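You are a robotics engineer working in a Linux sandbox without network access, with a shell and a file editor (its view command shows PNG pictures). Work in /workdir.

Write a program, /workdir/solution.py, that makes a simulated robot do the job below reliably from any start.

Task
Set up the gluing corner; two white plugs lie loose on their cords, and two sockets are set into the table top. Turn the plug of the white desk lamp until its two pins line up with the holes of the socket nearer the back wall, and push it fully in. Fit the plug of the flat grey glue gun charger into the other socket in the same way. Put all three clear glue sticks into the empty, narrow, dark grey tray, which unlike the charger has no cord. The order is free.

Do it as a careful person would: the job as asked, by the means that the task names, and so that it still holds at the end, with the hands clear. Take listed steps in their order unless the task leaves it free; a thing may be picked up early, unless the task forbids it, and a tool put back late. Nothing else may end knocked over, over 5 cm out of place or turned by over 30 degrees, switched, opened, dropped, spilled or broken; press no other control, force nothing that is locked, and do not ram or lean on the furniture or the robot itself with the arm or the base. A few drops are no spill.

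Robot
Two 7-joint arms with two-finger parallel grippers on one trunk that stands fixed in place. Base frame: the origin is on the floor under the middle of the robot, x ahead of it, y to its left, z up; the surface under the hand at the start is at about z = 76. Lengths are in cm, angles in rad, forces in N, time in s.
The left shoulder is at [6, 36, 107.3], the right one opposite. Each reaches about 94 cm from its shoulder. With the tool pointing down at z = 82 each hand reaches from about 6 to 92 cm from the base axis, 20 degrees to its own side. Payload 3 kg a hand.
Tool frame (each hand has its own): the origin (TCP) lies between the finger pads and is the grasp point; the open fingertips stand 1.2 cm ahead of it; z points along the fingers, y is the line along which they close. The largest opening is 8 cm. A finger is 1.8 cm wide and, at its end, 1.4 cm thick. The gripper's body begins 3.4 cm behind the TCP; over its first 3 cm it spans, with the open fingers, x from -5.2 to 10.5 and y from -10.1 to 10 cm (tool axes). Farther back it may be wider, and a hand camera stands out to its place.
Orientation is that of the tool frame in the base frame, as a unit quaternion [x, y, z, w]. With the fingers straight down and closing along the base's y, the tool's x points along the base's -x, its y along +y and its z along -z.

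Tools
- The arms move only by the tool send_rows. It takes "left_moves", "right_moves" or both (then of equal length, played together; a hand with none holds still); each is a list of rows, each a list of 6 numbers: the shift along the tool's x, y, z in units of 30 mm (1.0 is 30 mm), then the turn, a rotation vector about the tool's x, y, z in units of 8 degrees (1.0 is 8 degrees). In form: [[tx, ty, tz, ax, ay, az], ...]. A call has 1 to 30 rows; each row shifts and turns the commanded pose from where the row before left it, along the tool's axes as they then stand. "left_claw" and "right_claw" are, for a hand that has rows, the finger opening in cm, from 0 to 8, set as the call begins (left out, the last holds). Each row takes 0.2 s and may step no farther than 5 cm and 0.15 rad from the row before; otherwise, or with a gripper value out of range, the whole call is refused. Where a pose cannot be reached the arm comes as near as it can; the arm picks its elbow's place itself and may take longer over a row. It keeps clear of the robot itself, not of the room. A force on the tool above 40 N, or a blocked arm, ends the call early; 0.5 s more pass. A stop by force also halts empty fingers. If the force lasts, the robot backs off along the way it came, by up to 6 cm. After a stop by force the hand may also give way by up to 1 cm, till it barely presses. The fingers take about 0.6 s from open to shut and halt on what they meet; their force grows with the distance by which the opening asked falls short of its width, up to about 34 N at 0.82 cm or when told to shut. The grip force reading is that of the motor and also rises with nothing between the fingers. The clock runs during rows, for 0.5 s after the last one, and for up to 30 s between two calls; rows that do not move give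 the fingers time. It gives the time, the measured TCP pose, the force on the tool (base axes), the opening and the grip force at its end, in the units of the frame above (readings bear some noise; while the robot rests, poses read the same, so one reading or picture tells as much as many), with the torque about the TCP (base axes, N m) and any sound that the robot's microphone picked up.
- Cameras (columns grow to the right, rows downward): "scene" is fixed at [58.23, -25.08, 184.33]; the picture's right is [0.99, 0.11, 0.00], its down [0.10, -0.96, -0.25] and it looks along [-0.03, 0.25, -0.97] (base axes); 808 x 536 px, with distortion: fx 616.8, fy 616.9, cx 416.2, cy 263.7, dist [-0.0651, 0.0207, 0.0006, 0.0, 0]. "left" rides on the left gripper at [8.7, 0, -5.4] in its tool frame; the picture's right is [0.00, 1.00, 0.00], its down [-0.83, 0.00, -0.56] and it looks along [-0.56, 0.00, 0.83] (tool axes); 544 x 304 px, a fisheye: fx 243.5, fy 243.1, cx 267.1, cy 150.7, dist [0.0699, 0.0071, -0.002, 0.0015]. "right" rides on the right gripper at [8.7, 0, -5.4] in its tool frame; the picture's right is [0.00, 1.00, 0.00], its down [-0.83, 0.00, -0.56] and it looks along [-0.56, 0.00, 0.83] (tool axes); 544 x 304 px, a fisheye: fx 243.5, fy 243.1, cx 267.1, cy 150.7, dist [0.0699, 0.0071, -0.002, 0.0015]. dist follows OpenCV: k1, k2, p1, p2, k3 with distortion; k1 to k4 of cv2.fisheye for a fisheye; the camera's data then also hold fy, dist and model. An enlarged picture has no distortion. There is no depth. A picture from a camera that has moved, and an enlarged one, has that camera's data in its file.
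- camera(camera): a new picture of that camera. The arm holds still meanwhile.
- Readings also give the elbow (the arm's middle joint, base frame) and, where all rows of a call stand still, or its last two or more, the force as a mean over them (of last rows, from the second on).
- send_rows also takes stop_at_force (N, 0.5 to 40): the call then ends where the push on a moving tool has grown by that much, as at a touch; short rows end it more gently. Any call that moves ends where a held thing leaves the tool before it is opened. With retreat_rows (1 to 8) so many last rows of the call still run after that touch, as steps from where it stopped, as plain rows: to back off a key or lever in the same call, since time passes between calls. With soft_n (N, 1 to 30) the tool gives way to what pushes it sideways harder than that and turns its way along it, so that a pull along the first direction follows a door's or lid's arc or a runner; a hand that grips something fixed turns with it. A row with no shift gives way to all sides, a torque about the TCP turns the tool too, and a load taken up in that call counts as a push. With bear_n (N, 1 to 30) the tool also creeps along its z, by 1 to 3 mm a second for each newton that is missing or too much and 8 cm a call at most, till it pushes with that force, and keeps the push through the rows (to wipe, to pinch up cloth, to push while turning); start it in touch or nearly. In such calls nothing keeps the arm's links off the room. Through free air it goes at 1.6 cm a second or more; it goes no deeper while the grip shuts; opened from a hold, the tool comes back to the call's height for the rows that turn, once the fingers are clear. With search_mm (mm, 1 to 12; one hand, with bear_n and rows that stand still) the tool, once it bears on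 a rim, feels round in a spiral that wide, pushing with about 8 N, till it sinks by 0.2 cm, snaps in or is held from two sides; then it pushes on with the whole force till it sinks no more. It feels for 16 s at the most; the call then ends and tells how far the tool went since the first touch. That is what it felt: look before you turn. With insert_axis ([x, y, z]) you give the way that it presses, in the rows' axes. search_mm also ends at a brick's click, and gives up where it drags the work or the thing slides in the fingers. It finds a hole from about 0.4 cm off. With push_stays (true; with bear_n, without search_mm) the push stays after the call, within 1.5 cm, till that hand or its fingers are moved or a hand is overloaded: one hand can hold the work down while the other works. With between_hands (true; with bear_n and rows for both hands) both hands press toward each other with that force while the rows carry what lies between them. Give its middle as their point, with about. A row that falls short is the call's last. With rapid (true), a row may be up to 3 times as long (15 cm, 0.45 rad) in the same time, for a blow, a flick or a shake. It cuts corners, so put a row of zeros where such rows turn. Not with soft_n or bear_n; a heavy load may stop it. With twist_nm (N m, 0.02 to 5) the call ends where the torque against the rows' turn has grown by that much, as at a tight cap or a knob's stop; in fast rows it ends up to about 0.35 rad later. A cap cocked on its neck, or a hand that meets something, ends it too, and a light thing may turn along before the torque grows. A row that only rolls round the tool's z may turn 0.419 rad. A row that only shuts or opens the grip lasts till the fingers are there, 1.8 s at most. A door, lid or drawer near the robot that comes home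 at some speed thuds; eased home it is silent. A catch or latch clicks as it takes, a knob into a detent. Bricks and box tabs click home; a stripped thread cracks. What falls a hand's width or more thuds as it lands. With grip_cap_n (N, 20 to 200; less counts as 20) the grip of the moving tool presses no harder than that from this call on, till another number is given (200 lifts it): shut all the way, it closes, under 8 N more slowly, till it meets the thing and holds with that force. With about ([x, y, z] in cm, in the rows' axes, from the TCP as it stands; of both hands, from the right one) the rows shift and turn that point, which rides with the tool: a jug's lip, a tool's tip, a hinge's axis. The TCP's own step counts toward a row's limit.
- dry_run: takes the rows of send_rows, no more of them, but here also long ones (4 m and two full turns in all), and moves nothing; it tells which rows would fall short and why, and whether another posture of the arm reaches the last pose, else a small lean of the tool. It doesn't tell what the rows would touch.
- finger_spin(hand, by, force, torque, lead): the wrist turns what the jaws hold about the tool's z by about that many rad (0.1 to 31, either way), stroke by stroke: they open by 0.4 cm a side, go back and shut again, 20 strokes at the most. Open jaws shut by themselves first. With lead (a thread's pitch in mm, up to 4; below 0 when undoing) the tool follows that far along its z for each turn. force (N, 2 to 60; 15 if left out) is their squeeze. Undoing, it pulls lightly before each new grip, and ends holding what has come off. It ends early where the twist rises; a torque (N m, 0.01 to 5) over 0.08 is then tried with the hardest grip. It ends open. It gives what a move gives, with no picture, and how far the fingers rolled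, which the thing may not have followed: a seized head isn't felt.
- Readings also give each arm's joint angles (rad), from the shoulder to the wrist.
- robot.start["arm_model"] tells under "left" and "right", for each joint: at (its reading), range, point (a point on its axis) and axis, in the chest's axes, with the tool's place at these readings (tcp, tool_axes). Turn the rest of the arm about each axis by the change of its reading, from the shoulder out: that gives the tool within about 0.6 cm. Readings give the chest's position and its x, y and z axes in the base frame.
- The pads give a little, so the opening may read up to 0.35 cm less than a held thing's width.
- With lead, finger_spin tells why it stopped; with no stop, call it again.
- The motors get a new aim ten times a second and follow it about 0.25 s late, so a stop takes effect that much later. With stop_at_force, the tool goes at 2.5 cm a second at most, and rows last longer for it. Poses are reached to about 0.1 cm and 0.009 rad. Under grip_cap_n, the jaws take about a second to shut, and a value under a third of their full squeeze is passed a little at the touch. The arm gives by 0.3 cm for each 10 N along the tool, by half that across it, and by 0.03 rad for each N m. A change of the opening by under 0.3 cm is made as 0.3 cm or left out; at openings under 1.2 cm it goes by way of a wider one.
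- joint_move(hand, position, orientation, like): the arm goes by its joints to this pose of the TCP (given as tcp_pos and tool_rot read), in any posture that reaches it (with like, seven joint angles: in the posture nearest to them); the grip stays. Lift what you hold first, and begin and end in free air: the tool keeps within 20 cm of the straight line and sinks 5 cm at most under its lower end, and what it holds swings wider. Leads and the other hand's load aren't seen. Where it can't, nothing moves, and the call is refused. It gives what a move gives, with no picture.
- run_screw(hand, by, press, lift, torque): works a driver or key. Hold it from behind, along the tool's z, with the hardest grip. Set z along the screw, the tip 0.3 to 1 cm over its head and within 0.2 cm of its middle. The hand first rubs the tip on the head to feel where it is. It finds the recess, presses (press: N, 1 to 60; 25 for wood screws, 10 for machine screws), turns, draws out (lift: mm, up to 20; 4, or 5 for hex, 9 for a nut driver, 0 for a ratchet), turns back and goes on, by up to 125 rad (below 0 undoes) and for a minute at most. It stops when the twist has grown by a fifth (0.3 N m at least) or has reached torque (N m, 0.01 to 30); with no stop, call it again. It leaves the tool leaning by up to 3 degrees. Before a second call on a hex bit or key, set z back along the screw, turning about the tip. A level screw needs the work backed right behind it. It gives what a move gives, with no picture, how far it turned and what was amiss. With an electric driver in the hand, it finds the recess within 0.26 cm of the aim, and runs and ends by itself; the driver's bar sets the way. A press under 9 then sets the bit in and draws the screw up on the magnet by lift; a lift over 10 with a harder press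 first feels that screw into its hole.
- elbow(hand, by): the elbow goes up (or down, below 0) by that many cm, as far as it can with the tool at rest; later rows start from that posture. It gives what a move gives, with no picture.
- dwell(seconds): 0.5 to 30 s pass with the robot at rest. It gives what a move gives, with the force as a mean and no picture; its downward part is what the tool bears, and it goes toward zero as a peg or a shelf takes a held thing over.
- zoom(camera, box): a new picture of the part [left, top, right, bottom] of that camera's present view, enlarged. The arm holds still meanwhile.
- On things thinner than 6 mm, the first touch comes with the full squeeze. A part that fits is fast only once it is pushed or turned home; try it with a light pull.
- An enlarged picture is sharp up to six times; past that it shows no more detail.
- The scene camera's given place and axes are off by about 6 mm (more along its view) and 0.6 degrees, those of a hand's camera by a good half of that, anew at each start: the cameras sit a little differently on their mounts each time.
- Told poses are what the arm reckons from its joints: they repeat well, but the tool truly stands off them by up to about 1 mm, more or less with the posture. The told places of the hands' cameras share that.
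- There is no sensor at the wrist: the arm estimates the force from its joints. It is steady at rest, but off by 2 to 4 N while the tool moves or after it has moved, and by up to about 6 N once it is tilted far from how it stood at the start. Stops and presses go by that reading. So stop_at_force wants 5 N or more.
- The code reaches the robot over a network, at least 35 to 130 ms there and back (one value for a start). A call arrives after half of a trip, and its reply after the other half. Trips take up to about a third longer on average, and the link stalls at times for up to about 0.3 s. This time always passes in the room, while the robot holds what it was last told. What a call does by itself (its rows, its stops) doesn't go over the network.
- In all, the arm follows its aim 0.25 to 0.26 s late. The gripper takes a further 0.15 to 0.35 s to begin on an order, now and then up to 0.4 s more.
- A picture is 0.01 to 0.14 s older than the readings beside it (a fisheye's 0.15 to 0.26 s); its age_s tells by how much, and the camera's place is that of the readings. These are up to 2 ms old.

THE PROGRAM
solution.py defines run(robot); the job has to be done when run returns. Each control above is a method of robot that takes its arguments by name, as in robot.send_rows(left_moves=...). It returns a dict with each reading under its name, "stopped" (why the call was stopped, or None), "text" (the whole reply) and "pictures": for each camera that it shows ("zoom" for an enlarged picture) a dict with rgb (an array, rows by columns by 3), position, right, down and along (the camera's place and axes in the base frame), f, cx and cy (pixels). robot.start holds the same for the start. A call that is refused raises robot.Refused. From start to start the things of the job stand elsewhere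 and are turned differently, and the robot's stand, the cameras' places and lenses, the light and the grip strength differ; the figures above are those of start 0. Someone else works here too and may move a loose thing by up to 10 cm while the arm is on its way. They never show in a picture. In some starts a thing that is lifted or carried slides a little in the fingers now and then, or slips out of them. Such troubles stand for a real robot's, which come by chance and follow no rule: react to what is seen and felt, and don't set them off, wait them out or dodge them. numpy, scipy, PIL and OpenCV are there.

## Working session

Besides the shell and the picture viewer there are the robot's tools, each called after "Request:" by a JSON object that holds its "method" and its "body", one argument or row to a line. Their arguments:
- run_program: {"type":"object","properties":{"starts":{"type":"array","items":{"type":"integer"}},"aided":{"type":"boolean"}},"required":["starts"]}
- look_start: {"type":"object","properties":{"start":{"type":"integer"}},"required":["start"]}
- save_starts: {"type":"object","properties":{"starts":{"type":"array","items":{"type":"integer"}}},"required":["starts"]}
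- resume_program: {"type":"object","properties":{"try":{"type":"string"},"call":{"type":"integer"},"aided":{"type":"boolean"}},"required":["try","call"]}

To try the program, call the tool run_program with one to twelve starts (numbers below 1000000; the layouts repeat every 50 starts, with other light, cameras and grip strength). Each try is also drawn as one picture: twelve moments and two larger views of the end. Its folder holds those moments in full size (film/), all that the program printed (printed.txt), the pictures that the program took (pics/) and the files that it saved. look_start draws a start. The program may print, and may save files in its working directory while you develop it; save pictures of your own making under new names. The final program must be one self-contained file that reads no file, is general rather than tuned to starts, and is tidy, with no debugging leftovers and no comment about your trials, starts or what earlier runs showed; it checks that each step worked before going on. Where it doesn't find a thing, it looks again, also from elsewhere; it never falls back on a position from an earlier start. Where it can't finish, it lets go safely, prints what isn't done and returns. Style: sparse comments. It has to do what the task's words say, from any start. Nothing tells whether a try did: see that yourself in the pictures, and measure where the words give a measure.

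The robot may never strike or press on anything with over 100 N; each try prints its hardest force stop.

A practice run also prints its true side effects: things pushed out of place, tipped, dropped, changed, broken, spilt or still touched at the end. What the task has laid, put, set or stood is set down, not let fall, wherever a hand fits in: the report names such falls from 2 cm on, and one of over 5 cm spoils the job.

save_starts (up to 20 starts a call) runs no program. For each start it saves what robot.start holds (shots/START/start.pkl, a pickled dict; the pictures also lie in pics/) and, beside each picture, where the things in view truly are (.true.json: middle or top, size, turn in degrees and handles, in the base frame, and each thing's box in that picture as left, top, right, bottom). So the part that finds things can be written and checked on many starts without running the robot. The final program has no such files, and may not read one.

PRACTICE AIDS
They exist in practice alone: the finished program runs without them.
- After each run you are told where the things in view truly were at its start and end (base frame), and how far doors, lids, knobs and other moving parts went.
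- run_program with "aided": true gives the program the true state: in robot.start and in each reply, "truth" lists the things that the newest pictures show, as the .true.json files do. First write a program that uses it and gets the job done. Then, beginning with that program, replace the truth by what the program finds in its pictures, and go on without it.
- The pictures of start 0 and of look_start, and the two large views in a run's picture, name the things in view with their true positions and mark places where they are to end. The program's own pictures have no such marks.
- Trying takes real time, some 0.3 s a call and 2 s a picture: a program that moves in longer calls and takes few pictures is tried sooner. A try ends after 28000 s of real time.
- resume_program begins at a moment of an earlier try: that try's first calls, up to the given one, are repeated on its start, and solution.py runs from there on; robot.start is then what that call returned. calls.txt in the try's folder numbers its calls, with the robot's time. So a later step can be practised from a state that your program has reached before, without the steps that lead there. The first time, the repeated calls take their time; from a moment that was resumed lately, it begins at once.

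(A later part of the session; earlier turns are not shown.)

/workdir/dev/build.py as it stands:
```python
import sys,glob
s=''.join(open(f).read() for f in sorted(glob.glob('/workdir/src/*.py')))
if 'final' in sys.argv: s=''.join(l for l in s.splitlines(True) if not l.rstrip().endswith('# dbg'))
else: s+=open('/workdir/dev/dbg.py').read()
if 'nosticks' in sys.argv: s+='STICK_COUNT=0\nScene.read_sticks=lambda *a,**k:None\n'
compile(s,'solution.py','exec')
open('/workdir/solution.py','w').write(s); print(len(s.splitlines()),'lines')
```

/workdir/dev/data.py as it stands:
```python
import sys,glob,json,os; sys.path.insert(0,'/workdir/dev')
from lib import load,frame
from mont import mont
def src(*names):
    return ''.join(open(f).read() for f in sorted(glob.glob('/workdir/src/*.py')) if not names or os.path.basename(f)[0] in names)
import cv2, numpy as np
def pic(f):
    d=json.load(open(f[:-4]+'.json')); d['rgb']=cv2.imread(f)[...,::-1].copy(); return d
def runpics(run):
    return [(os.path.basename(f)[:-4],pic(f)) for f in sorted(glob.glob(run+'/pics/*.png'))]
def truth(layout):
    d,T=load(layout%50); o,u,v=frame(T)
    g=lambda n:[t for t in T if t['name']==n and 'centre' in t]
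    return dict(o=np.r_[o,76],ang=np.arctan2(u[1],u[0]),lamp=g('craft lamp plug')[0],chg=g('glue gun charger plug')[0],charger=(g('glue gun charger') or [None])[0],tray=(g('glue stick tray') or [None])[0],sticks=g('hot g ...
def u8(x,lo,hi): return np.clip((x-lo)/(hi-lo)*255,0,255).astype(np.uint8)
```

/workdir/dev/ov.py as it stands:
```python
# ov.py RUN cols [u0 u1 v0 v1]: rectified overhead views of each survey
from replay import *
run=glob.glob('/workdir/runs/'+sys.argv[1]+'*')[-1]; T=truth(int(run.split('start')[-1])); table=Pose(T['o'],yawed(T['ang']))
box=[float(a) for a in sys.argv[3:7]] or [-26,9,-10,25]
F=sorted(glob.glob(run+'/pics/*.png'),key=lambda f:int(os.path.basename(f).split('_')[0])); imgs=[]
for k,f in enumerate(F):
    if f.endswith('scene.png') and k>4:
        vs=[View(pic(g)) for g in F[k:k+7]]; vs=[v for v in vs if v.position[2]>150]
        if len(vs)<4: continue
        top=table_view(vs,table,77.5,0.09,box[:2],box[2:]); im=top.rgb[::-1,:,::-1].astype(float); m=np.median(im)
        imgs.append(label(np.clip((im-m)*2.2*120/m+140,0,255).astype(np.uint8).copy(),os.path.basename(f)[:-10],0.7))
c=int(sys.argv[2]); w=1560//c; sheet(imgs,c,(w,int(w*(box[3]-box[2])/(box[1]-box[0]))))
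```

View /workdir/dev/a.png

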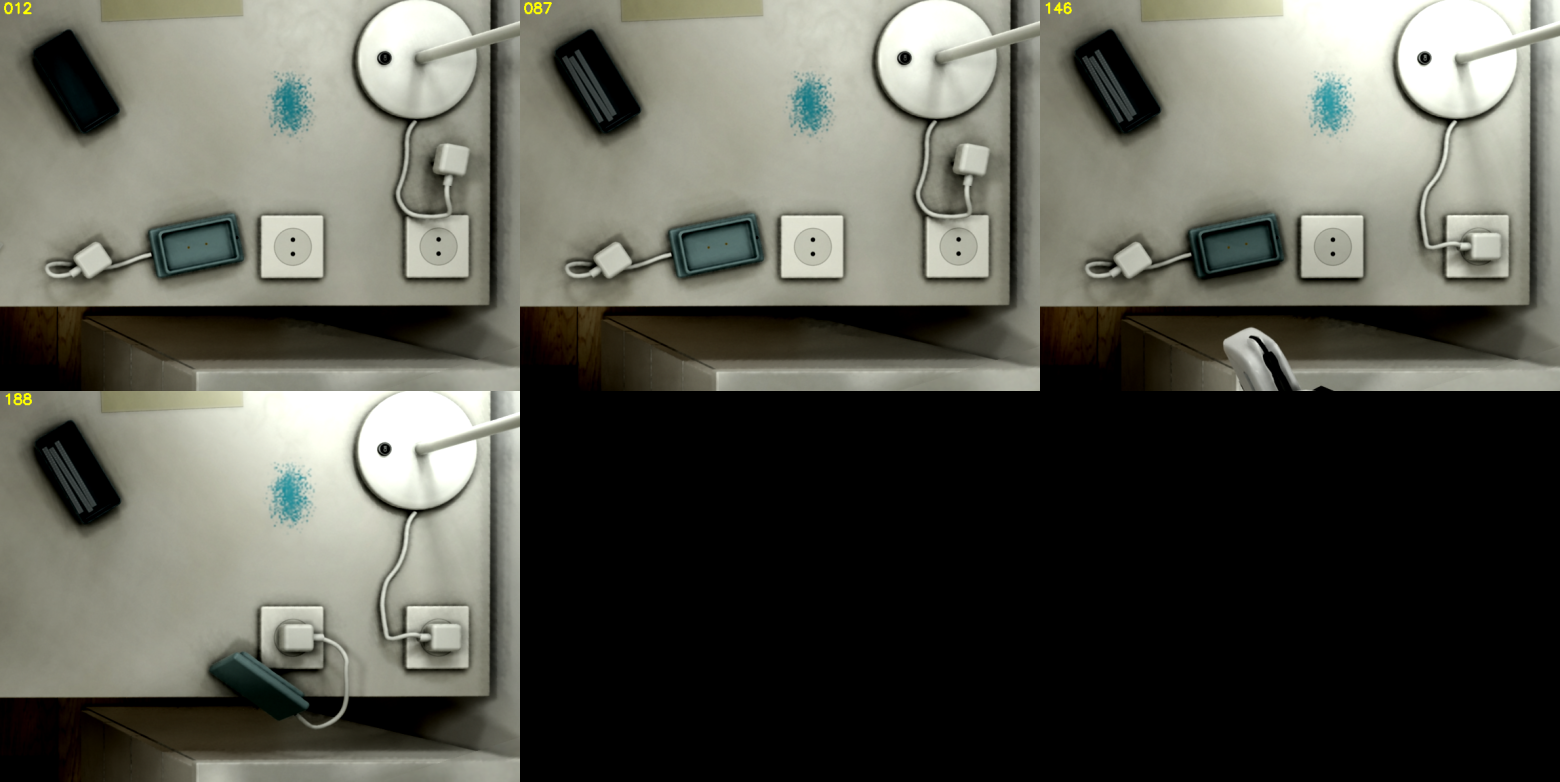

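```bash
cd /workdir && for r in 021_start335 054_start635 079_start685; do echo == $r; grep -E "STEP|ending|etback|via|boxes" runs/$r/log.txt | cut -c1-140 | head -24; done; sed -n 330,397p src/j_job.py; sed -n 462,490p src/j_job.py; sed -n 510,583p src/j_job.py
```

```text
== 021_start335
[15 9s] boxes (1.92 0.73 1.28) (1.14 1.66 0.70)
[16 9s] STEP sticks
[62 85s] boxes (1.78 0.74 1.16) (1.08 1.65 0.64)
[62 85s] STEP lamp
[62 85s] endings 1.11 ((100 21.00 20.50 [-6.50 11.26]) (-260 16.11 16.11 [0.26 5.76]) (-80 1.11 1.11 [0.26 5.76]) (280 17.25 17.25 [0.26 5.7
[70 110s] seat tilt 0.00 via [nan nan nan]
[97 142s] boxes (1.90 0.63 1.19) (1.10 1.63 0.64)
[99 142s] STEP charger
[99 142s] endings 11.28 ((144 13.31 11.74 [-26.00 11.26]) (-216 57.83 25.04 [-32.00 21.65]) (-36 21.59 21.59 [-33.29 -0.84]) (324 11.28 11.2
[107 169s] seat tilt 0.00 via [-26.00 11.26 0.00]
[135 205s] boxes (1.91 0.64 1.19) (1.10 1.40 0.65)
== 054_start635
[15 10s] boxes (1.95 0.84 1.26 1.32) (1.15 1.62 0.69 0.75)
[17 10s] STEP sticks
[63 106s] boxes (1.85 0.84 1.13 1.15) (1.14 1.61 0.70 0.70)
[64 106s] STEP lamp
[64 106s] ending 101 33.08 33.08 [0.24 5.71] [0.00 0.00]
[64 106s] ending -259 25.92 25.92 [0.24 5.71] [0.00 0.00]
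[64 106s] ending -79 0.80 0.80 [0.24 5.71] [0.00 0.00]
[72 140s] seat tilt 0.00 via [nan nan] [0.00 0.00]
[109 190s] boxes (1.85 0.79 1.12 1.13) (1.14 1.59 0.70 0.68)
[112 190s] STEP charger
[112 190s] ending 146 31.18 18.77 [-26.00 11.26] [0.00 0.00]
[112 190s] ending -34 56.91 32.20 [-33.14 -0.82] [2.00 0.00]
[112 190s] ending 326 32.60 30.60 [-33.14 -0.82] [2.00 0.00]
[120 225s] seat tilt 0.00 via [-26.00 11.26] [0.00 0.00]
[147 268s] boxes (1.85 0.68 1.12 1.14) (1.11 1.66 0.70 0.71)
== 079_start685
[17 10s] boxes (1.88 0.74 1.23 1.32) (1.01 1.75 0.59 0.63)
[19 10s] STEP sticks
[76 102s] boxes (0.73 1.78 1.12 1.18) (1.75 1.04 0.63 0.65)
[77 102s] STEP lamp
[77 102s] ending 101 38.31 38.31 [0.25 5.65] [0.00 0.00 0.00]
[77 102s] ending -259 23.54 23.54 [0.25 5.65] [0.00 0.00 0.00]
[77 102s] ending -79 0.84 0.84 [0.25 5.65] [0.00 0.00 0.00]
[85 134s] seat tilt 0.00 via [nan nan] [0.00 0.00 0.00]
[126 182s] boxes (1.79 0.80 1.11 1.11) (1.04 1.68 0.64 0.65)
[129 182s] STEP charger
[129 182s] ending 146 30.29 19.39 [-32.95 -0.75] [-2.00 0.00 0.00]
[129 182s] ending -34 59.54 31.15 [-32.95 -0.75] [2.00 0.00 0.00]
[137 213s] seat tilt 0.00 via [-32.95 -0.75] [-2.00 0.00 0.00]
[167 255s] boxes (1.78 0.92 1.12 1.11) (1.03 1.62 0.63 0.64)
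    def plug_goals(self, endings, plug, pivots=0):
        """The ways for a plug into its socket: upright, a little aslant, or pivoted at the plate's edge first."""
        outward, across, _ = self.scene.table.frame.T
        goals = []
        for ending in endings:
            seat, cost, turn = ending.seat, ending.cost, ending.turn - wrap(plug.yaw - ending.start.yaw)

            def pitched(pitch, pins):
                frame = rot(-across * pitch) @ seat.frame
                return Pose(pins - frame @ PIN_ENDS, frame)

            edge = seat.centre - SEATED + self.scene.table.frame @ AT_EDGE
            for pitch, short in itertools.product((0, -0.09, 0.09), (0, 0.6)):
                pins = seat.world(PIN_ENDS + short * UP)
                goals.append(Goal(pitched(pitch, pins), cost + 20 * (abs(pitch) + short), turn, ending))
            goals += [Goal(pitched(pitch, edge), cost + 5 + 6 * pivots, turn, ending, facing)
                      for facing in (outward, -outward) for pitch in (0, 0.25, 0.5)]
        return goals

    def handier_goals(self, arm, blocks, name, endings, plug):
        """Places near a plug from where it is easier to go on after its cord has sprung back, or else nearer ones."""
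        scene, cord, roll = self.scene, self.scene.cord(name), abs(roll_of(plug))
        shifts = [np.zeros(3)] + [far * heading(way) for far in (3, 6, 9, 12) for way in np.arange(8) * np.pi / 4]
        moves = np.array([shift + turn * UP for shift in shifts for turn in np.radians(np.arange(-90, 91, 30))
                          if scene.vacant(blocks, plug.centre + shift, 3.0)])
        if not len(moves):
            return []

        def resting(move, rolled):
            frame = yawed(move[2]) @ righted(plug, roll - rolled).frame
            return Pose(np.r_[plug.centre[:2] + move[:2], TABLE_Z - plug_feet(frame)[:, 2].min()], frame)

        def cost_from(move, rolled):
            pose = resting(move, rolled)
            ways = [(PLUG, self.plug_goals(endings, pose))]
            ways += [(PLUG_FALLEN, [Goal(resting(move, 0.2), 14 + relapse, 0.0)])] * bool(rolled)
            return min(pairings(arm, blocks, handling, pose, goals)[2].min(initial=np.inf) for handling, goals in ways)

        trail, relapse, goals = cord.carry(moves), 6 * self.rightings[name] * (roll > FALLEN), []
        sprung = cord.ends(cord.relax(trail[-1], FRICTION["plug"], cord.friction)) - cord.ends(cord.rest)
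        lasting = 0.45 * moves + 0.35 * sprung[:, 0]
        efforts = norm(moves * [0.3, 0.3, 1]) + scene.upset(name, cord, trail) + 8
        efforts += 0.1 * (norm(plug.centre + moves - scene.sockets[name].centre) - 12)
        efforts += [4 * (name == "lamp") * scene.drag(name, resting(move, 0)) for move in moves]
        out = (plug.centre - arm.chain.shoulder)[:2]
        gains = norm(out) - np.maximum(norm(out + lasting[:, :2]), EASY_REACH - 6 * (roll > FALLEN))
        rolls = [(0, (0, 0.2, 0.38)), (roll, [roll])] if roll > FALLEN else [(0, {0, roll * (roll > 0.15)})]
        for rolled, left in rolls:
            costs = {k: efforts[k] + 24 - 1.5 * gains[k] + 8 * (rolled > 0)
                     for k in np.argsort(efforts - 1.5 * gains)[:8] if gains[k] > 1.5}
            handy = ((k, cost_from(lasting[k], rolled)) for k in np.argsort(efforts) if moves[k].any() or not rolled)
            for k, cost in itertools.islice(((k, cost) for k, cost in handy if cost < BLOCKED), 24):
                costs[k] = efforts[k] + (cost + min(cost_from(moves[k], rolled), cost + 16)) / 2
            goals += [Goal(resting(moves[k], angle), cost + (0 if rolled else 12 * angle + relapse), moves[k, 2])
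                      for k, cost in costs.items() for angle in left]
        extra = 3 * self.fetches[name] - max(min((goal.cost for goal in goals), default=0) - 24, 0)
        return [Goal(goal, goal.cost + extra, goal.turn) for goal in goals]

    def plan_plug(self, blocks, name, endings, plug):
        arms = self.rig.arms[:1]
        skews = np.radians([0, -11, 11, -22, 22])
        plan = plan_move(arms, blocks, self.handlings[name], plug, self.plug_goals(endings, plug), skews)
        if plan and plan.cost < 22:
            return plan
        goals = self.handier_goals(arms[0], blocks, name, endings, plug)
        handling = PLUG_FALLEN if abs(roll_of(plug)) > FALLEN else PLUG_CORNERS
        return goals and plan_move(arms, blocks, handling, plug, goals, limit=plan.cost if plan else BLOCKED) or plan

    def connect(self, name):
        """Takes a plug to its socket and pushes it home, or else to a place from where that can be done."""
        scene, socket, own = self.scene, self.scene.sockets[name], [name + " plug"]
        if name == "charger" and scene.charger_gap(socket.centre) < 5:
            own.append("charger")
        blocks, endings = scene.blocks(*own), scene.endings(name, self.rig.arms[0].chain.shoulder)
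        take = functools.partial(self.take, choose=functools.partial(self.plan_plug, blocks, name, endings),
                                 look=self.look_at_plug, without=own)
        plan = take(righted(scene.plugs[name])) or take(self.inspect(scene.plugs[name]))
        load = self.load
        if not plan:
            self.fetches[name] = 1
            return self.draw_nearer(name, blocks)
        self.fetches[name] += not plan.goal.ending
        self.rightings[name] += plan.handling is PLUG_FALLEN and abs(roll_of(plan.goal)) < FALLEN
        try:
            if plan.goal.ending:
                plan.grasp.score += 2
                self.plug_in(name, endings)
            else:
                load.lift()
                self.set_down([plan.goal])
        except Setback:
            if self.load and norm((load.origin.centre - load.arm.chain.shoulder)[:2]) > EASY_REACH + 5:
                self.put_back(self.handier_goals(load.arm, blocks, name, endings, load.origin))
            raise
        finally:
            scene.moved(name, load.pose if self.load else load.left_at)

    def plug_in(self, name, endings):
        arm, load, socket = self.load.arm, self.load, self.scene.sockets[name]
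        self.look_at_held_plug()
        if norm(load.held.centre) > 2.2:
            raise Setback("the fingers hold the plug too near its edge")
        load.lift()
        self.look_at_held_plug()
        pivots = 0
        for _ in range(6):
            goal, path = load.route(self.plug_goals(endings, load.pose, pivots))
            seat = goal.ending.seat
            endings = [Ending(seat, 0.0, seat, 0.0, DIRECT)]
            note("pivot" if goal.facing.any() else "seat", "tilt", np.degrees(goal.tilt), "via", self.scene.table.local(goal.via[:3])[:2], goal.via[2:])  # dbg
            if goal.facing.any():
                self.pivot(socket, goal, path)
                pivots += 1
            elif self.align(socket, goal, path) and self.insert(name, seat):
                return
            else:
                arm.go(arm.pose.centre + 3 * UP, pace=0.3)
                self.look_at_held_plug()
        raise Setback("the pins do not find the holes")

    def pivot(self, socket, goal, path):
        """Turns the plug in the fingers: the plate's edge holds its pins back while the hand moves over them."""
        load, arm = self.load, self.load.arm
        load.carry(path, 2)
        self.look_at_held_plug()
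        grasp, seat = load.held.inverse(), goal.ending.seat
        frames, costs = lean_costs(arm, load.blocks, seat.world([grasp.centre]), goal.facing)
        beyond = rot(0.25 * socket.frame[:, 1])
        shares = np.r_[0, np.linspace(0, 1, 7)][:, None]
        tools, plugs = (rot(shares * rotvec(beyond @ end @ start.T)) @ start
                        for start, end in ((arm.pose.frame, frames[costs.argmin()]), (load.pose.frame, seat.frame)))
        pins = socket.world(AT_EDGE + np.outer([0, 0.7, 0.85, 0.95, 0.95, 0.95, 0.95, 0.95], [1, 0, 0]))
        path = np.concatenate([[arm.point], waypoint(pins + plugs @ (grasp.centre - PIN_ENDS), tools)])
        path[:, 5] = np.unwrap(path[:, 5])
        arm.follow(path, pace=0.3)
        arm.nudge(np.zeros(3)); note("pivoted", arm.force, arm.pose.centre - path[-1, :3], "lean", np.degrees(np.arcsin(tools[[0, -1], 2, 0])), "rel", np.degrees(rotvec(tools[-1].T @ plugs[-1] @ load.held.frame.T)))  # dbg
        likely = tools[-1].T @ plugs[-1]
        load.held = Pose(-likely @ grasp.centre, likely)
        arm.go(arm.pose.centre - 1.0 * socket.frame[:, 0], pace=0.3)
        arm.go(arm.pose.centre + 3 * UP, pace=0.3)
        self.look_at_held_plug(Pose(socket.world(AT_EDGE - [0.1, 0, 0]), socket.frame))

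    def align(self, socket, goal, path):
        """Brings the pins just over the holes, as the hand camera sees both; False if the plug slipped too far."""
        load, arm = self.load, self.load.arm
        planned = load.tool_at(goal)
        lens = planned.world(arm.camera.place) - goal.centre
        ahead, lift = unit(planned.frame[:, 0] * [1, 1, 0]), 5.0
        out = dot(lens, ahead)
        shadow = max(out + (2 - out) * (lens[2] + lift + 1.2) / (lens[2] + z) for z in (-1.2, 1.2))
        load.carry(path, lift, -ahead * np.clip(shadow + 2.7, 0, 5))
        if planned.frame[2, 2] > -0.85:
            raise_elbow(arm, load.blocks, planned)
        view = arm.camera.zoom(socket.centre, 5.5)
        dump("socket", view=view, socket=socket)  # dbg
        found = fit_socket(view, socket, 0.8)
        note("socket seen", found.centre - socket.centre, np.degrees(rotvec(found.frame @ socket.frame.T))[2], found.score)  # dbg
        check("socket", found.centre)  # dbg
        goal.ending.seat.centre = (found if found.score > 0.3 else socket).world(SEATED)
        for height in (1.5, 0.5):
            self.look_at_held_plug()
            target = load.tool_at(goal)
            if norm(rotvec(target.frame.T @ planned.frame)) > 0.14:
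                return False
            target.frame = rot(rotvec(target.frame @ planned.frame.T) * [0.5, 0.5, 1]) @ planned.frame
            pins = goal.ending.seat.world(PIN_ENDS) + (PIN_LENGTH + height) * UP
            target.centre = pins - target.frame @ load.held.world(PIN_ENDS)
            arm.go(target.centre, target.frame, pace=0.4)
        self.settle(arm, target)
        return True
```

```bash
cd /workdir && cp dev/src_bak_090/*.py src/ && python3 dev/build.py && cd dev && for r in 021_start335 054_start635 079_start685; do python3 ov.py $r 4 -52 9 -18 34; cp a.png a_$r.png; done; python3 -c "
import cv2,numpy as np
ims=[cv2.imread('a_%s.png'%r) for r in ('021_start335','054_start635','079_start685')]
print([i.shape for i in ims])
w=ims[0].shape[1]//4
cv2.imwrite('b.png',np.concatenate([i[:ims[0].shape[0],3*w:] for i in ims],1))"; cat t28.py; cat ../src/h_*.py | sed -n 1,140p; cp solution_final_090.py /tmp/keep.py
```

```text
2858 lines
[(782, 1560, 3), (332, 1560, 3), (332, 1560, 3)]
from t_end import *
def make(x):
    t,v=x
    if t=='view': return None
    if t=='pose': return Pose(*v)
    if t=='scene':
        o=Scene(make(v['table'])); vars(o).update({k:make(w) for k,w in v.items()}); return o
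    if t=='dict': return {k:make(w) for k,w in v.items()}
    if t=='list': return [make(w) for w in v]
    return v
if __name__=='__main__':
    out={}
    for run in sorted(glob.glob('/workdir/runs/0[4-7]*_start*'))[::-1]:
        l=int(run.split('start')[-1])%50
        if l in out or not os.path.exists(run+'/dump.pkl') or not os.path.exists(run+'/pics/001_scene.png'): continue
        m=re.search(r'\[(\d+) \d+s\] STEP charger',open(run+'/log.txt').read())
        if not m: continue
        with open(run+'/dump.pkl','rb') as f:
            try:
                while True:
                    kind,n,tr,things=pickle.load(f)
                    if n>int(m[1]): break
                    if kind=='survey': out[l]=(os.path.basename(run),things[1]['scene'])
            except EOFError: pass
    pickle.dump(out,open('first.pkl','wb')); print(len(out))
# ---------------------------------------------------------------- planning

BLOCKED = 50.0
HOVER = 7.0
TRANSIT_Z = TABLE_Z + 17
DIRECT = np.array([np.nan, np.nan, 0, 0, 0])


class Block:
    """An upright box, its upright edges rounded, that the arms keep clear of."""

    def __init__(self, pose, low, high, rounding=0.0):
        self.pose = Pose(pose.world(np.add(low, high) / 2), pose.frame)
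        self.half, self.rounding = np.subtract(high, low) / 2, rounding

    def distance(self, points):
        x, y, z = np.moveaxis(np.abs(self.pose.local(points)) - self.half, -1, 0)
        x, y = x + self.rounding, y + self.rounding
        flat = np.hypot(np.maximum(x, 0), np.maximum(y, 0)) + np.minimum(np.maximum(x, y), 0) - self.rounding
        return np.hypot(np.maximum(flat, 0), np.maximum(z, 0)) + np.minimum(np.maximum(flat, z), 0)


def clearance(blocks, centres, radii):
    """The least gap between each set of spheres and the table or a block."""
    gaps = centres[..., 2] - TABLE_Z
    for block in blocks:
        gaps = np.minimum(gaps, block.distance(centres))
    return gaps - radii


def hand_cost(blocks, centres, frames, gap, load=None):
    """Grows as the hand comes near something, and is huge where it would touch."""
    balls, radii, body = hand_spheres(gap)
    if load is not None:
        balls = np.concatenate([np.broadcast_to(balls, (len(load), *balls.shape)), load[..., :3]], 1)
        radii = np.concatenate([radii, load[0, :, 3]])
    gaps = clearance(blocks, balls @ inv(frames) + centres[:, None], radii)
    return crowding(gaps[:, :body].min(1), 1.5) + crowding(gaps[:, body:].min(1), 0.4)


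def crowding(gap, wanted):
    return 2 * np.maximum(1 - gap / wanted, 0) ** 2 + (gap < 0) * (BLOCKED - 20 * gap)


def play(chain, joints, paths, blocks, gap, load=None):
    """Runs paths through the arm model; returns their costs and the postures they end in."""
    effort, risk, miss = np.zeros((3, len(paths)))
    for leg, (a, b) in enumerate(zip(paths.swapaxes(0, 1)[:-1], paths.swapaxes(0, 1)[1:])):
        for point in np.linspace(a, b, step_count(a, b, 4.0, 0.22) + 1)[1:]:
            frames, before = waypoint_frame(point), joints
            joints, error = chain.track(joints, point[:, :3], frames)
            effort += np.abs(joints - before) @ [1, 1, 1, 1, 0.6, 0.6, 0.4]
            miss = np.maximum(miss, error)
            if leg:
                cost = hand_cost(blocks, point[:, :3], frames, gap, load if leg < paths.shape[1] - 2 else None)
                risk = np.maximum(risk, cost + crowding(clearance(blocks, *chain.links(joints)).min(1), 2.5))
    limit = np.minimum(joints - chain.low, chain.high - joints).min(1)
    return 0.1 * effort + risk + 6 * np.maximum(0.25 - limit, 0) + (miss > 0.4) * (BLOCKED + miss), joints


def both_ways(turn):
    turn = wrap(turn)
    return turn, turn - 2 * np.pi * np.where(turn < 0, -1, 1)


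def wrist_change(chain, starts, ends):
    """Roughly how far the last joint turns between two waypoints."""
    swing = bearing(ends[..., :3] - chain.shoulder) - bearing(starts[..., :3] - chain.shoulder)
    return wrap(swing) - (ends[..., 5] - starts[..., 5])


def routes(chain, joints, starts, goals, heights, blocks, gap, load=None, vias=DIRECT):
    """The best way from each start to its goal: up, across and down. Returns costs, postures, paths.

    An empty hand may turn either way round; a loaded one turns as its goal says. A via holds a place to pass,
    how far the turn there is ahead of half the whole turn, and extra heights at the start and there."""
    options, extra = [], []
    turns = goals[:, 5] - starts[:, 5]
    turns = both_ways(turns) if load is None else [turns]
    for turn, (rank, height), inward in itertools.product(turns, enumerate(heights), (0, 1)):
        end = goals.copy()
        end[:, 5] = starts[:, 5] + turn
        up, over = starts.copy(), end.copy()
        up[:, 2] = np.maximum(starts[:, 2], height + vias[..., 3])
        over[:, 2] = np.maximum(end[:, 2], height)
        via = (up + over) / 2
        if inward:
            out = via[:, :2] - chain.shoulder[:2]
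            reach = np.clip(norm(out) - 6, 45, 62 if load is None else 90)
            via[:, :2] = chain.shoulder[:2] + unit(out) * reach[:, None]
            via[:, 5] = over[:, 5] if load is None else via[:, 5]
        via[:, :2] = np.where(np.isnan(vias[..., :2]), via[:, :2], vias[..., :2])
        via[:, 2] = np.maximum(via[:, 2], height + vias[..., 4])
        via[:, 5] += vias[..., 2]
        options.append(np.stack([starts, up, via, over, end], 1))
        extra.append(np.full(len(starts), 0.3 * rank + 0.3 * inward))
    paths, costs = np.concatenate(options), np.concatenate(extra)
    owner = np.tile(np.arange(len(starts)), len(options))
    ends = joints[owner]
    likely = chain.overturn(ends[:, 6] + wrist_change(chain, paths[:, 0], paths[:, -1])) < 1.0
    costs[~likely] = np.inf
    if likely.any():
        played, ends[likely] = play(chain, ends[likely], paths[likely], blocks, gap,
                                    None if load is None else load[owner[likely]])
        costs[likely] += played
    best = costs.reshape(len(options), -1).argmin(0) * len(starts) + np.arange(len(starts))
    return costs[best], ends[best], paths[best]


class Goal(Pose):
    """A place for a thing and the turn that leads there.

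    A plug's goal belongs to an ending and, if the plug is pivoted there, has the way the tool's x must face."""

    def __init__(self, pose, cost, turn, ending=None, facing=(0, 0, 0), via=DIRECT):
        super().__init__(pose.centre, pose.frame)
        self.cost, self.turn, self.ending, self.facing = cost, turn, ending, np.array(facing, float)
        self.via = ending.via if ending else via


def goals_at(thing, pose, cost=0.0):
    turns = both_ways(pose.yaw - thing.yaw)
    return [Goal(pose, cost + 0.1 * turn ** 2, turn) for turn in turns]


def gathered(things, *names):
    return [np.array([getattr(thing, name) for thing in things], float) for name in names]


class Handling:
    """How a kind of thing is held: grasps in its own frame, finger openings, covering spheres, carrying heights."""

    def __init__(self, grasps, opening, release, spheres, lifts):
        self.grasps, self.opening, self.release = grasps, opening, release
        self.spheres, self.lifts = np.array(spheres, float), lifts

    def load(self, centres, frames):
        """The covering spheres in the tool frames of these grasps."""
        balls = (self.spheres[:, :3] - centres[:, None]) @ frames
        return np.concatenate([balls, np.broadcast_to(self.spheres[:, 3:], (*balls.shape[:2], 1))], -1)Traceback (most recent call last):
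  File "/workdir/dev/ov.py", line 12, in <module>
    c=int(sys.argv[2]); w=1560//c; sheet(imgs,c,(w,int(w*(box[3]-box[2])/(box[1]-box[0]))))
                                   ~~~~~^^^^^^^^^^^^^^^^^^^^^^^^^^^^^^^^^^^^^^^^^^^^^^^^^^^
  File "/workdir/dev/replay.py", line 40, in sheet
    imgs=[cv2.resize(i,size,interpolation=cv2.INTER_AREA) for i in imgs]; imgs+=[imgs[0]*0]*(-len(imgs)%cols)
                                                                                 ~~~~^^^
IndexError: list index out of range
Traceback (most recent call last):
  File "<string>", line 6, in <module>
    cv2.imwrite('b.png',np.concatenate([i[:ims[0].shape[0],3*w:] for i in ims],1))
                        ~~~~~~~~~~~~~~^^^^^^^^^^^^^^^^^^^^^^^^^^^^^^^^^^^^^^^^^^^
ValueError: all the input array dimensions except for the concatenation axis must match exactly, but along dimension 0, the array at index 0 has size 782 and the array at index 1 has size 332
```

View /workdir/dev/b.png

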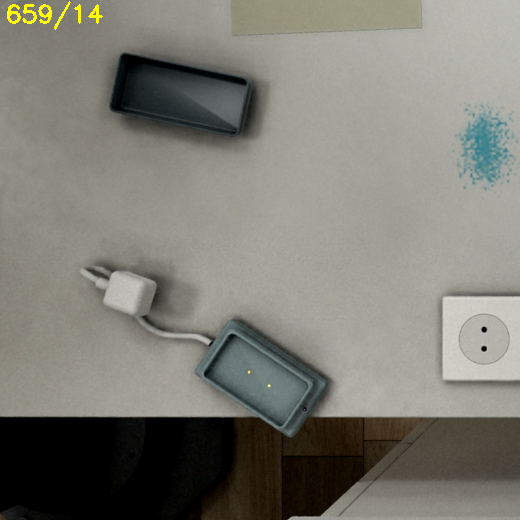

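```bash
cd /workdir && cp solution.py dev/solution_dbg_090.py && cp dev/solution_final_090.py solution.py && cd dev && python3 -c "
import cv2,numpy as np
ims=[cv2.imread('a_%s.png'%r) for r in ('054_start635','079_start685')]
cv2.imwrite('b.png',np.concatenate(ims,0))"; head -12 t_end.py; head -20 replay.py; grep -n "class Cord" -A112 ../src/*.py | cut -d- -f3- | cut -c1-130
```

```text
from replay import *
class FR:
    def __init__(s,d): s.start=d
def setup(i):
    T=truth(i); J=Job(FR(T['start'])); table=Pose(T['o']+[0,0,.9],yawed(T['ang'])); S=J.scene=Scene(table)
    V=Survey(None,[View(T['start']['pictures']['scene'])])
    P=[Pose(np.r_[T[k]['centre'][:2],79.05],yawed(np.radians(T[k]['yaw'])),0.9) for k in ('lamp','chg')]
    S.plugs=dict(zip(PLUGS,P)); S.plugs_in=lambda v:P
    S.read_lamp(V)
    if 'lamp' not in S.devices and i!=48: S.devices['lamp']=Pose(table.world([-3,25,-.9]),table.frame@yawed(np.pi))
    if T['charger']:
        c=Pose(T['charger']['centre'],yawed(np.radians(T['charger']['yaw']))); S.devices['charger']=c
import sys,time,pickle,types; sys.path.insert(0,'/workdir/dev')
from data import *
exec(src())
def note(*a): pass
check=dump=note_call=note
np.set_printoptions(precision=2,suppress=True,linewidth=170)
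def records(pattern,kinds):
    for run in sorted(glob.glob(f'/workdir/runs/{pattern}')):
        if not os.path.exists(run+'/dump.pkl'): continue
        if not os.path.exists(run+'/keys.json'):
            json.dump({int(cv2.imread(f)[::7,::11].astype(int).sum()):f for f in glob.glob(run+'/pics/*.png')},open(run+'/keys.json','w'))
        keys=json.load(open(run+'/keys.json'))
        def make(x):
            t,v=x
            if t=='view':
                o=View.__new__(View); vars(o).update(v); o.cache={}; o.file=keys[str(v['key'])]; o.rgb=cv2.imread(o.file)[...,::-1].copy(); return o
            if t=='pose': return Pose(*v)
            if t=='scene':
                o=Scene(make(v['table'])); vars(o).update({k:make(w) for k,w in v.items()}); return o
            if t=='dict': return {k:make(w) for k,w in v.items()}
../src/f_cord.py:68:class Cord:
    """A plug, its cord and its device as a level chain whose joints spring back to their present bends.

    A state is the plug's place and the bearings of the links. Length that is not seen lies folded under the plug."""

    LINKS, HELD = 11, 30.0

    def __init__(self, name, plug, path, device, friction):
        points = np.concatenate([[plug.world(SLEEVE_END)], path[:-1], [device.world(OUTLET[name])]])[:, :2]
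        flat = Pose(plug.centre, yawed(plug.yaw))
        if len(path) and len(path) * CORD_STEP < CORD_LENGTH[name] - 5:
            points = np.insert(points, 1, flat.world(FOLD)[:, :2], 0)
        spans = norm(points - plug.centre[:2])
        free = points[np.flatnonzero(spans < 2.6).max(initial=0):]
        self.wound = np.unwrap(np.r_[0, bearing(free - plug.centre[:2]) - bearing(-plug.frame[:, 1])])[-1]
        self.folded = spans.min() < 2
        if self.folded and name == "lamp":
            self.wound = wrap(self.wound)
            points = np.concatenate([points[:1], flat.world(OPEN_FOLD * [np.sign(self.wound), 1, 1])[:, :2], free[1:]])
        along = np.r_[0, np.cumsum(norm(np.diff(points, axis=0)))]
        points = np.stack([np.interp(np.linspace(0, along[-1], self.LINKS + 1), along, x) for x in points.T], 1)
        links = np.diff(np.concatenate([[plug.centre[:2]], points, [device.centre[:2]]]), axis=0)
        self.lengths, self.rest = norm(links), np.r_[plug.centre[:2], np.unwrap(bearing(links))][None]
        self.friction = friction
        ends = self.ends(self.rest)
        for growth in [max((CORD_LENGTH[name] - 1.5) / along[-1], 1) ** 0.125] * 8:
            self.lengths[1:-1] *= growth
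            self.rest = self.settle(self.rest, ends, [self.HELD] * 2)

    def joints(self, states):
        first = np.insert(states[..., None, :2], 2, TABLE_Z + 0.5, -1)
        return np.cumsum(np.concatenate([first, self.lengths[:, None] * heading(states[..., 2:])], -2), -2)

    def ends(self, states):
        return np.concatenate([self.joints(states)[:, [0, -1], :2], states[:, [2, -1], None]], 2)

    def winding(self, trail):
        """How far the cord runs round its plug in the end, counted from the sleeve."""
        joints = self.joints(trail)
        angles = np.unwrap(bearing(joints[:, :, -2] - joints[:, :, 0]), axis=0) - trail[:, :, 2]
        return self.wound + angles[-1] - angles[0]

    def strain(self, states):
        return norm(np.diff((states - self.rest)[..., 2:])) ** 2

    def settle(self, states, ends, frictions):
        """Lets the chain spring back as far as friction at its ends allows."""
        size, scale = states.shape[1], np.array([[1, 1, 1.5], [1, 1, 3.5]])
        bend = np.diff(np.eye(size)[2:], axis=0)
        spring, damping = bend.T @ bend, np.diag(0.3 * (np.arange(size) > 1))
        J = np.zeros((len(states), 2, 3, size))
        J[:, :, [0, 1], [0, 1]] = J[:, 0, 2, 2] = J[:, 1, 2, -1] = 1
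        for _ in range(6):
            error = (ends - self.ends(states)) * scale
            weight = np.sqrt(np.minimum(frictions / (norm(error) + 0.05), 10))[..., None]
            J[:, 1, :2, 2:] = inv(self.lengths[:, None] * heading(states[:, 2:] + np.pi / 2)[..., :2])
            A = (J * (scale * weight)[..., None]).reshape(-1, 6, size)
            pull = turned(inv(A), (error * weight).reshape(-1, 6)) - (states - self.rest) @ spring
            states = states + np.linalg.solve(inv(A) @ A + spring + damping, pull[..., None])[..., 0]
        return states

    def carry(self, *legs):
        """The states that the chain goes through while the plug is shifted and turned, leg by leg."""
        trail = [np.repeat(self.rest, len(legs[0]), 0)]
        plug = self.ends(trail[0])[:, 0]
        for move in np.repeat(legs, 20, 0) / 20:
            plug = plug + move
            ends = np.stack([plug, self.ends(trail[-1])[:, 1]], 1)
            trail.append(self.settle(trail[-1], ends, [self.HELD, self.friction]))
        return np.array(trail)

    def relax(self, states, *frictions):
        for _ in range(10):
            states = self.settle(states, self.ends(states), frictions)
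        return states
```

View /workdir/dev/b.png

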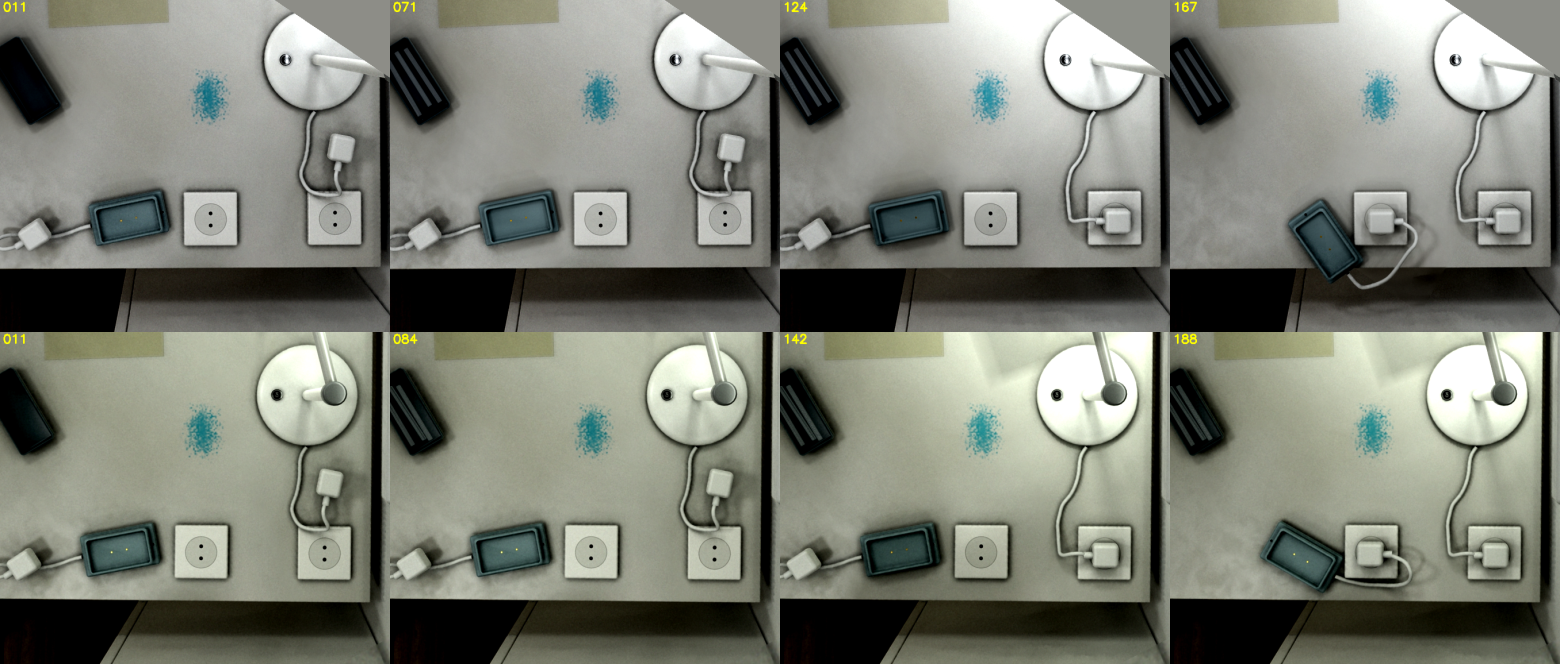

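```bash
cd /workdir && sed -n 59,90p runs/092_start735/log.txt | cut -c1-260; ls runs/090_start736; grep -n -i -E "limit|61" runs/090_start736/calls.txt | cut -c1-300 | head; sed -n '/def push(/,/def tray_goals/p' src/j_job.py
```

```text
[65 133s] carry cost 0.00 0.44 turn 146.59
[65 133s] seat tilt 0.00 via [-51.50 0.00] [2.00 0.00 0.00]
[68 147s] socket seen [-0.31 -0.14 0.00] -0.58 0.54
[68 147s] gap 3.57
[69 147s] held [-0.25 0.06 0.75] was [-0.13 -0.00 0.66] [-0.04 -4.54 0.36] 0.49
[70 150s]    stopped: stopped in row 2 (right hand): the force on the tool passed its limit at 41 N (the readings are from after the
[70 150s] gap 3.55
[71 150s] held [-0.28 0.12 0.62] was [-0.25 0.06 0.75] [0.06 -0.02 0.09] 0.47
[72 152s]    stopped: stopped in row 2 (right hand): the force on the tool passed its limit at 48 N (the readings are from after the
[76 158s] touch 0.72 [-2.26 -0.99 8.65]
[77 159s] push 79.71 [-3.03 0.32 11.89] False
[78 160s] push 79.59 [-5.26 -0.75 17.78] False
[79 162s] push 79.51 [-5.69 -1.81 24.76] False
[80 163s] push 79.46 [-5.08 -1.01 31.08] False
[81 164s] push 79.46 [-5.63 -0.93 33.57] False
[82 166s] eased 79.46 [4.34 0.89 7.69]
[82 166s] gap 3.55
[83 166s] held [-0.23 0.01 0.64] was [-0.28 0.12 0.62] [0.21 0.22 -0.64] 0.46
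[83 166s] end 1.21 [4.34 0.89 7.69] False
[83 166s] let go 3.55
[86 171s] press lean 0.00
[86 171s] travel right [67.09 -34.12 84.50] 0.04
[90 178s]    stopped: stopped in row 9 (right hand): the force on the tool changed by as much as was asked; the commanded pose now l
[90 178s] press touch [0.06 0.04 0.69] [-1.53 -0.40 1.64]
[91 180s] push 81.16 [-3.29 0.54 8.39] False
[92 181s] push 81.12 [-3.31 0.89 16.49] False
[93 182s] push 81.04 [-5.48 0.64 22.74] False
[94 183s]    stopped: stopped in row 3 (right hand): the force on the tool passed its limit at 62 N (the readings are from after the
[94 183s] push 81.16 [-4.23 -0.60 4.44] False
[94 183s] pressed [0.15 0.02 0.66] False
[97 186s] press seen [0.02 0.15 0.70] 0.39
[105 191s] lamps (((-3.20 25.00 -0.90) 180 0.85) ((-38.20 -20.40 11.10) -36 0.50))
calls.txt
film
film.png
pics
printed.txt
solution.py
33:33 61.0 s send_rows
61:61 105.9 s send_rows
87:87 161.6 s send_rows
88:88 161.7 s zoom
146:146 261.8 s send_rows
161:161 276.8 s zoom
    def push(self, arm, rest, limit, line=UP):
        """Pushes down a line up to a force, giving way across it, and eases off again; True if something snapped in."""
        aim, give, side, snapped = arm.pose.centre[2], 1 / 60, np.zeros(3), False
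        for _ in range(18):
            push = arm.force - rest
            if push[2] > (22 if snapped else limit):
                break
            before, side = side, push - line * push[2] / line[2]
            give *= 0.4 if dot(side, before) < -16 else 1
            step = np.clip((36 - push[2]) / 30, 0.1 if push[2] < 33 else 0.04, 0.4)
            reply = arm.nudge(np.clip(give * side, -0.2, 0.2) - step * UP)
            aim, snapped = aim - step, snapped or "snap" in reply["text"]
            note("push", arm.pose.centre[2], arm.force - rest, snapped)  # dbg
            if reply["stopped"]:
                return snapped
        arm.nudge((arm.pose.centre[2] - aim) * UP)
        note("eased", arm.pose.centre[2], arm.force - rest)  # dbg
        return snapped

    def insert(self, name, seat):
        """Feels the pins into the holes and pushes the plug home; False if the holes were missed."""
        scene, load, arm = self.scene, self.load, self.load.arm
        depth = lambda: seat.centre[2] + PIN_LENGTH - load.pose.centre[2]
        arm.nudge(np.zeros(3))
        rest = arm.force
        heard = arm.nudge(-1.6 * UP, stop_at_force=10)["text"]
        note("touch", depth(), arm.force - rest)  # dbg
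        if depth() < -0.6:
            raise Setback("something lies on the socket")
        if depth() < 0.45:
            down = -UP @ arm.pose.frame
            heard += arm.send(np.zeros((2, 6)), bear_n=12, search_mm=5, insert_axis=down.tolist())["text"]
            note("search", depth(), arm.force - rest)  # dbg
        straight = abs(load.held.inverse().centre[1]) < 0.9
        snapped = self.push(arm, rest, 0 if depth() < 0.35 else 33 if straight else 14) or "snap" in heard
        self.look_at_held_plug()
        reached = depth()
        note("end", reached, arm.force - rest, snapped)  # dbg
        if not snapped and reached < 0.6:
            return False
        self.let_go()
        if (not snapped or reached < PIN_LENGTH - 0.22) and not self.press(arm, name, seat, snapped):
            scene.moved(name, seat)
            views = self.survey()
            if norm((scene.plugs.get(name, seat).centre - seat.centre)[:2]) > 2:
                raise Setback("the plug came out of the holes")
            with contextlib.suppress(Setback):
                self.free_cord(name, seat, views)
            if not self.press(arm, name, seat, snapped, 37):
                raise Setback("the plug does not go fully in")
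        scene.homes[name] = seat
        return True

    def press(self, arm, name, seat, snapped, limit=33):
        """Pushes a plug that stands in its holes home with the shut fingertips; True if it got there."""
        top = seat.world(SEATED)
        tool, tip = plan_press(arm, self.scene.blocks(name + " plug"), top)
        if not tool:
            raise Setback("the top of the plug is out of reach")
        note("press lean", np.degrees(tool.tilt) - 180)  # dbg
        self.travel(arm, tool.raised(4), 0.0)
        self.settle(arm, tool.raised(PIN_LENGTH + 0.3))
        arm.nudge(np.zeros(3))
        rest = arm.force
        heard = arm.nudge(-(PIN_LENGTH + 0.3) * UP, stop_at_force=10)["text"]
        note("press touch", arm.pose.world(tip) - top, arm.force - rest)  # dbg
        line = arm.pose.world(tip) - self.scene.sockets[name].centre + 0.5 * UP
        snapped = self.push(arm, rest, limit, line) or snapped or "snap" in heard
        felt = arm.pose.world(tip)[2] - top[2]
        note("pressed", arm.pose.world(tip) - top, snapped)  # dbg
        arm.go(arm.pose.centre + 2 * UP, pace=0.5)
        arm.go(arm.pose.centre + 5 * UP, claw=PLUG.opening, pace=0.5)
        seen = fit_plugged(arm.camera.zoom(top, 5), self.scene.sockets[name])
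        note("press seen", seen.centre - seat.centre, seen.score); check("plug", seen.world([0, 0, -0.95]), seen.frame)  # dbg
        low, high = sorted([felt, seen.centre[2] - seat.centre[2]])
        return seen.score > 0.25 and (low < 0.25 if snapped else low < 0.12 and high < 0.4)

    # -- glue sticks

    def tray_goals(self, stick):
```

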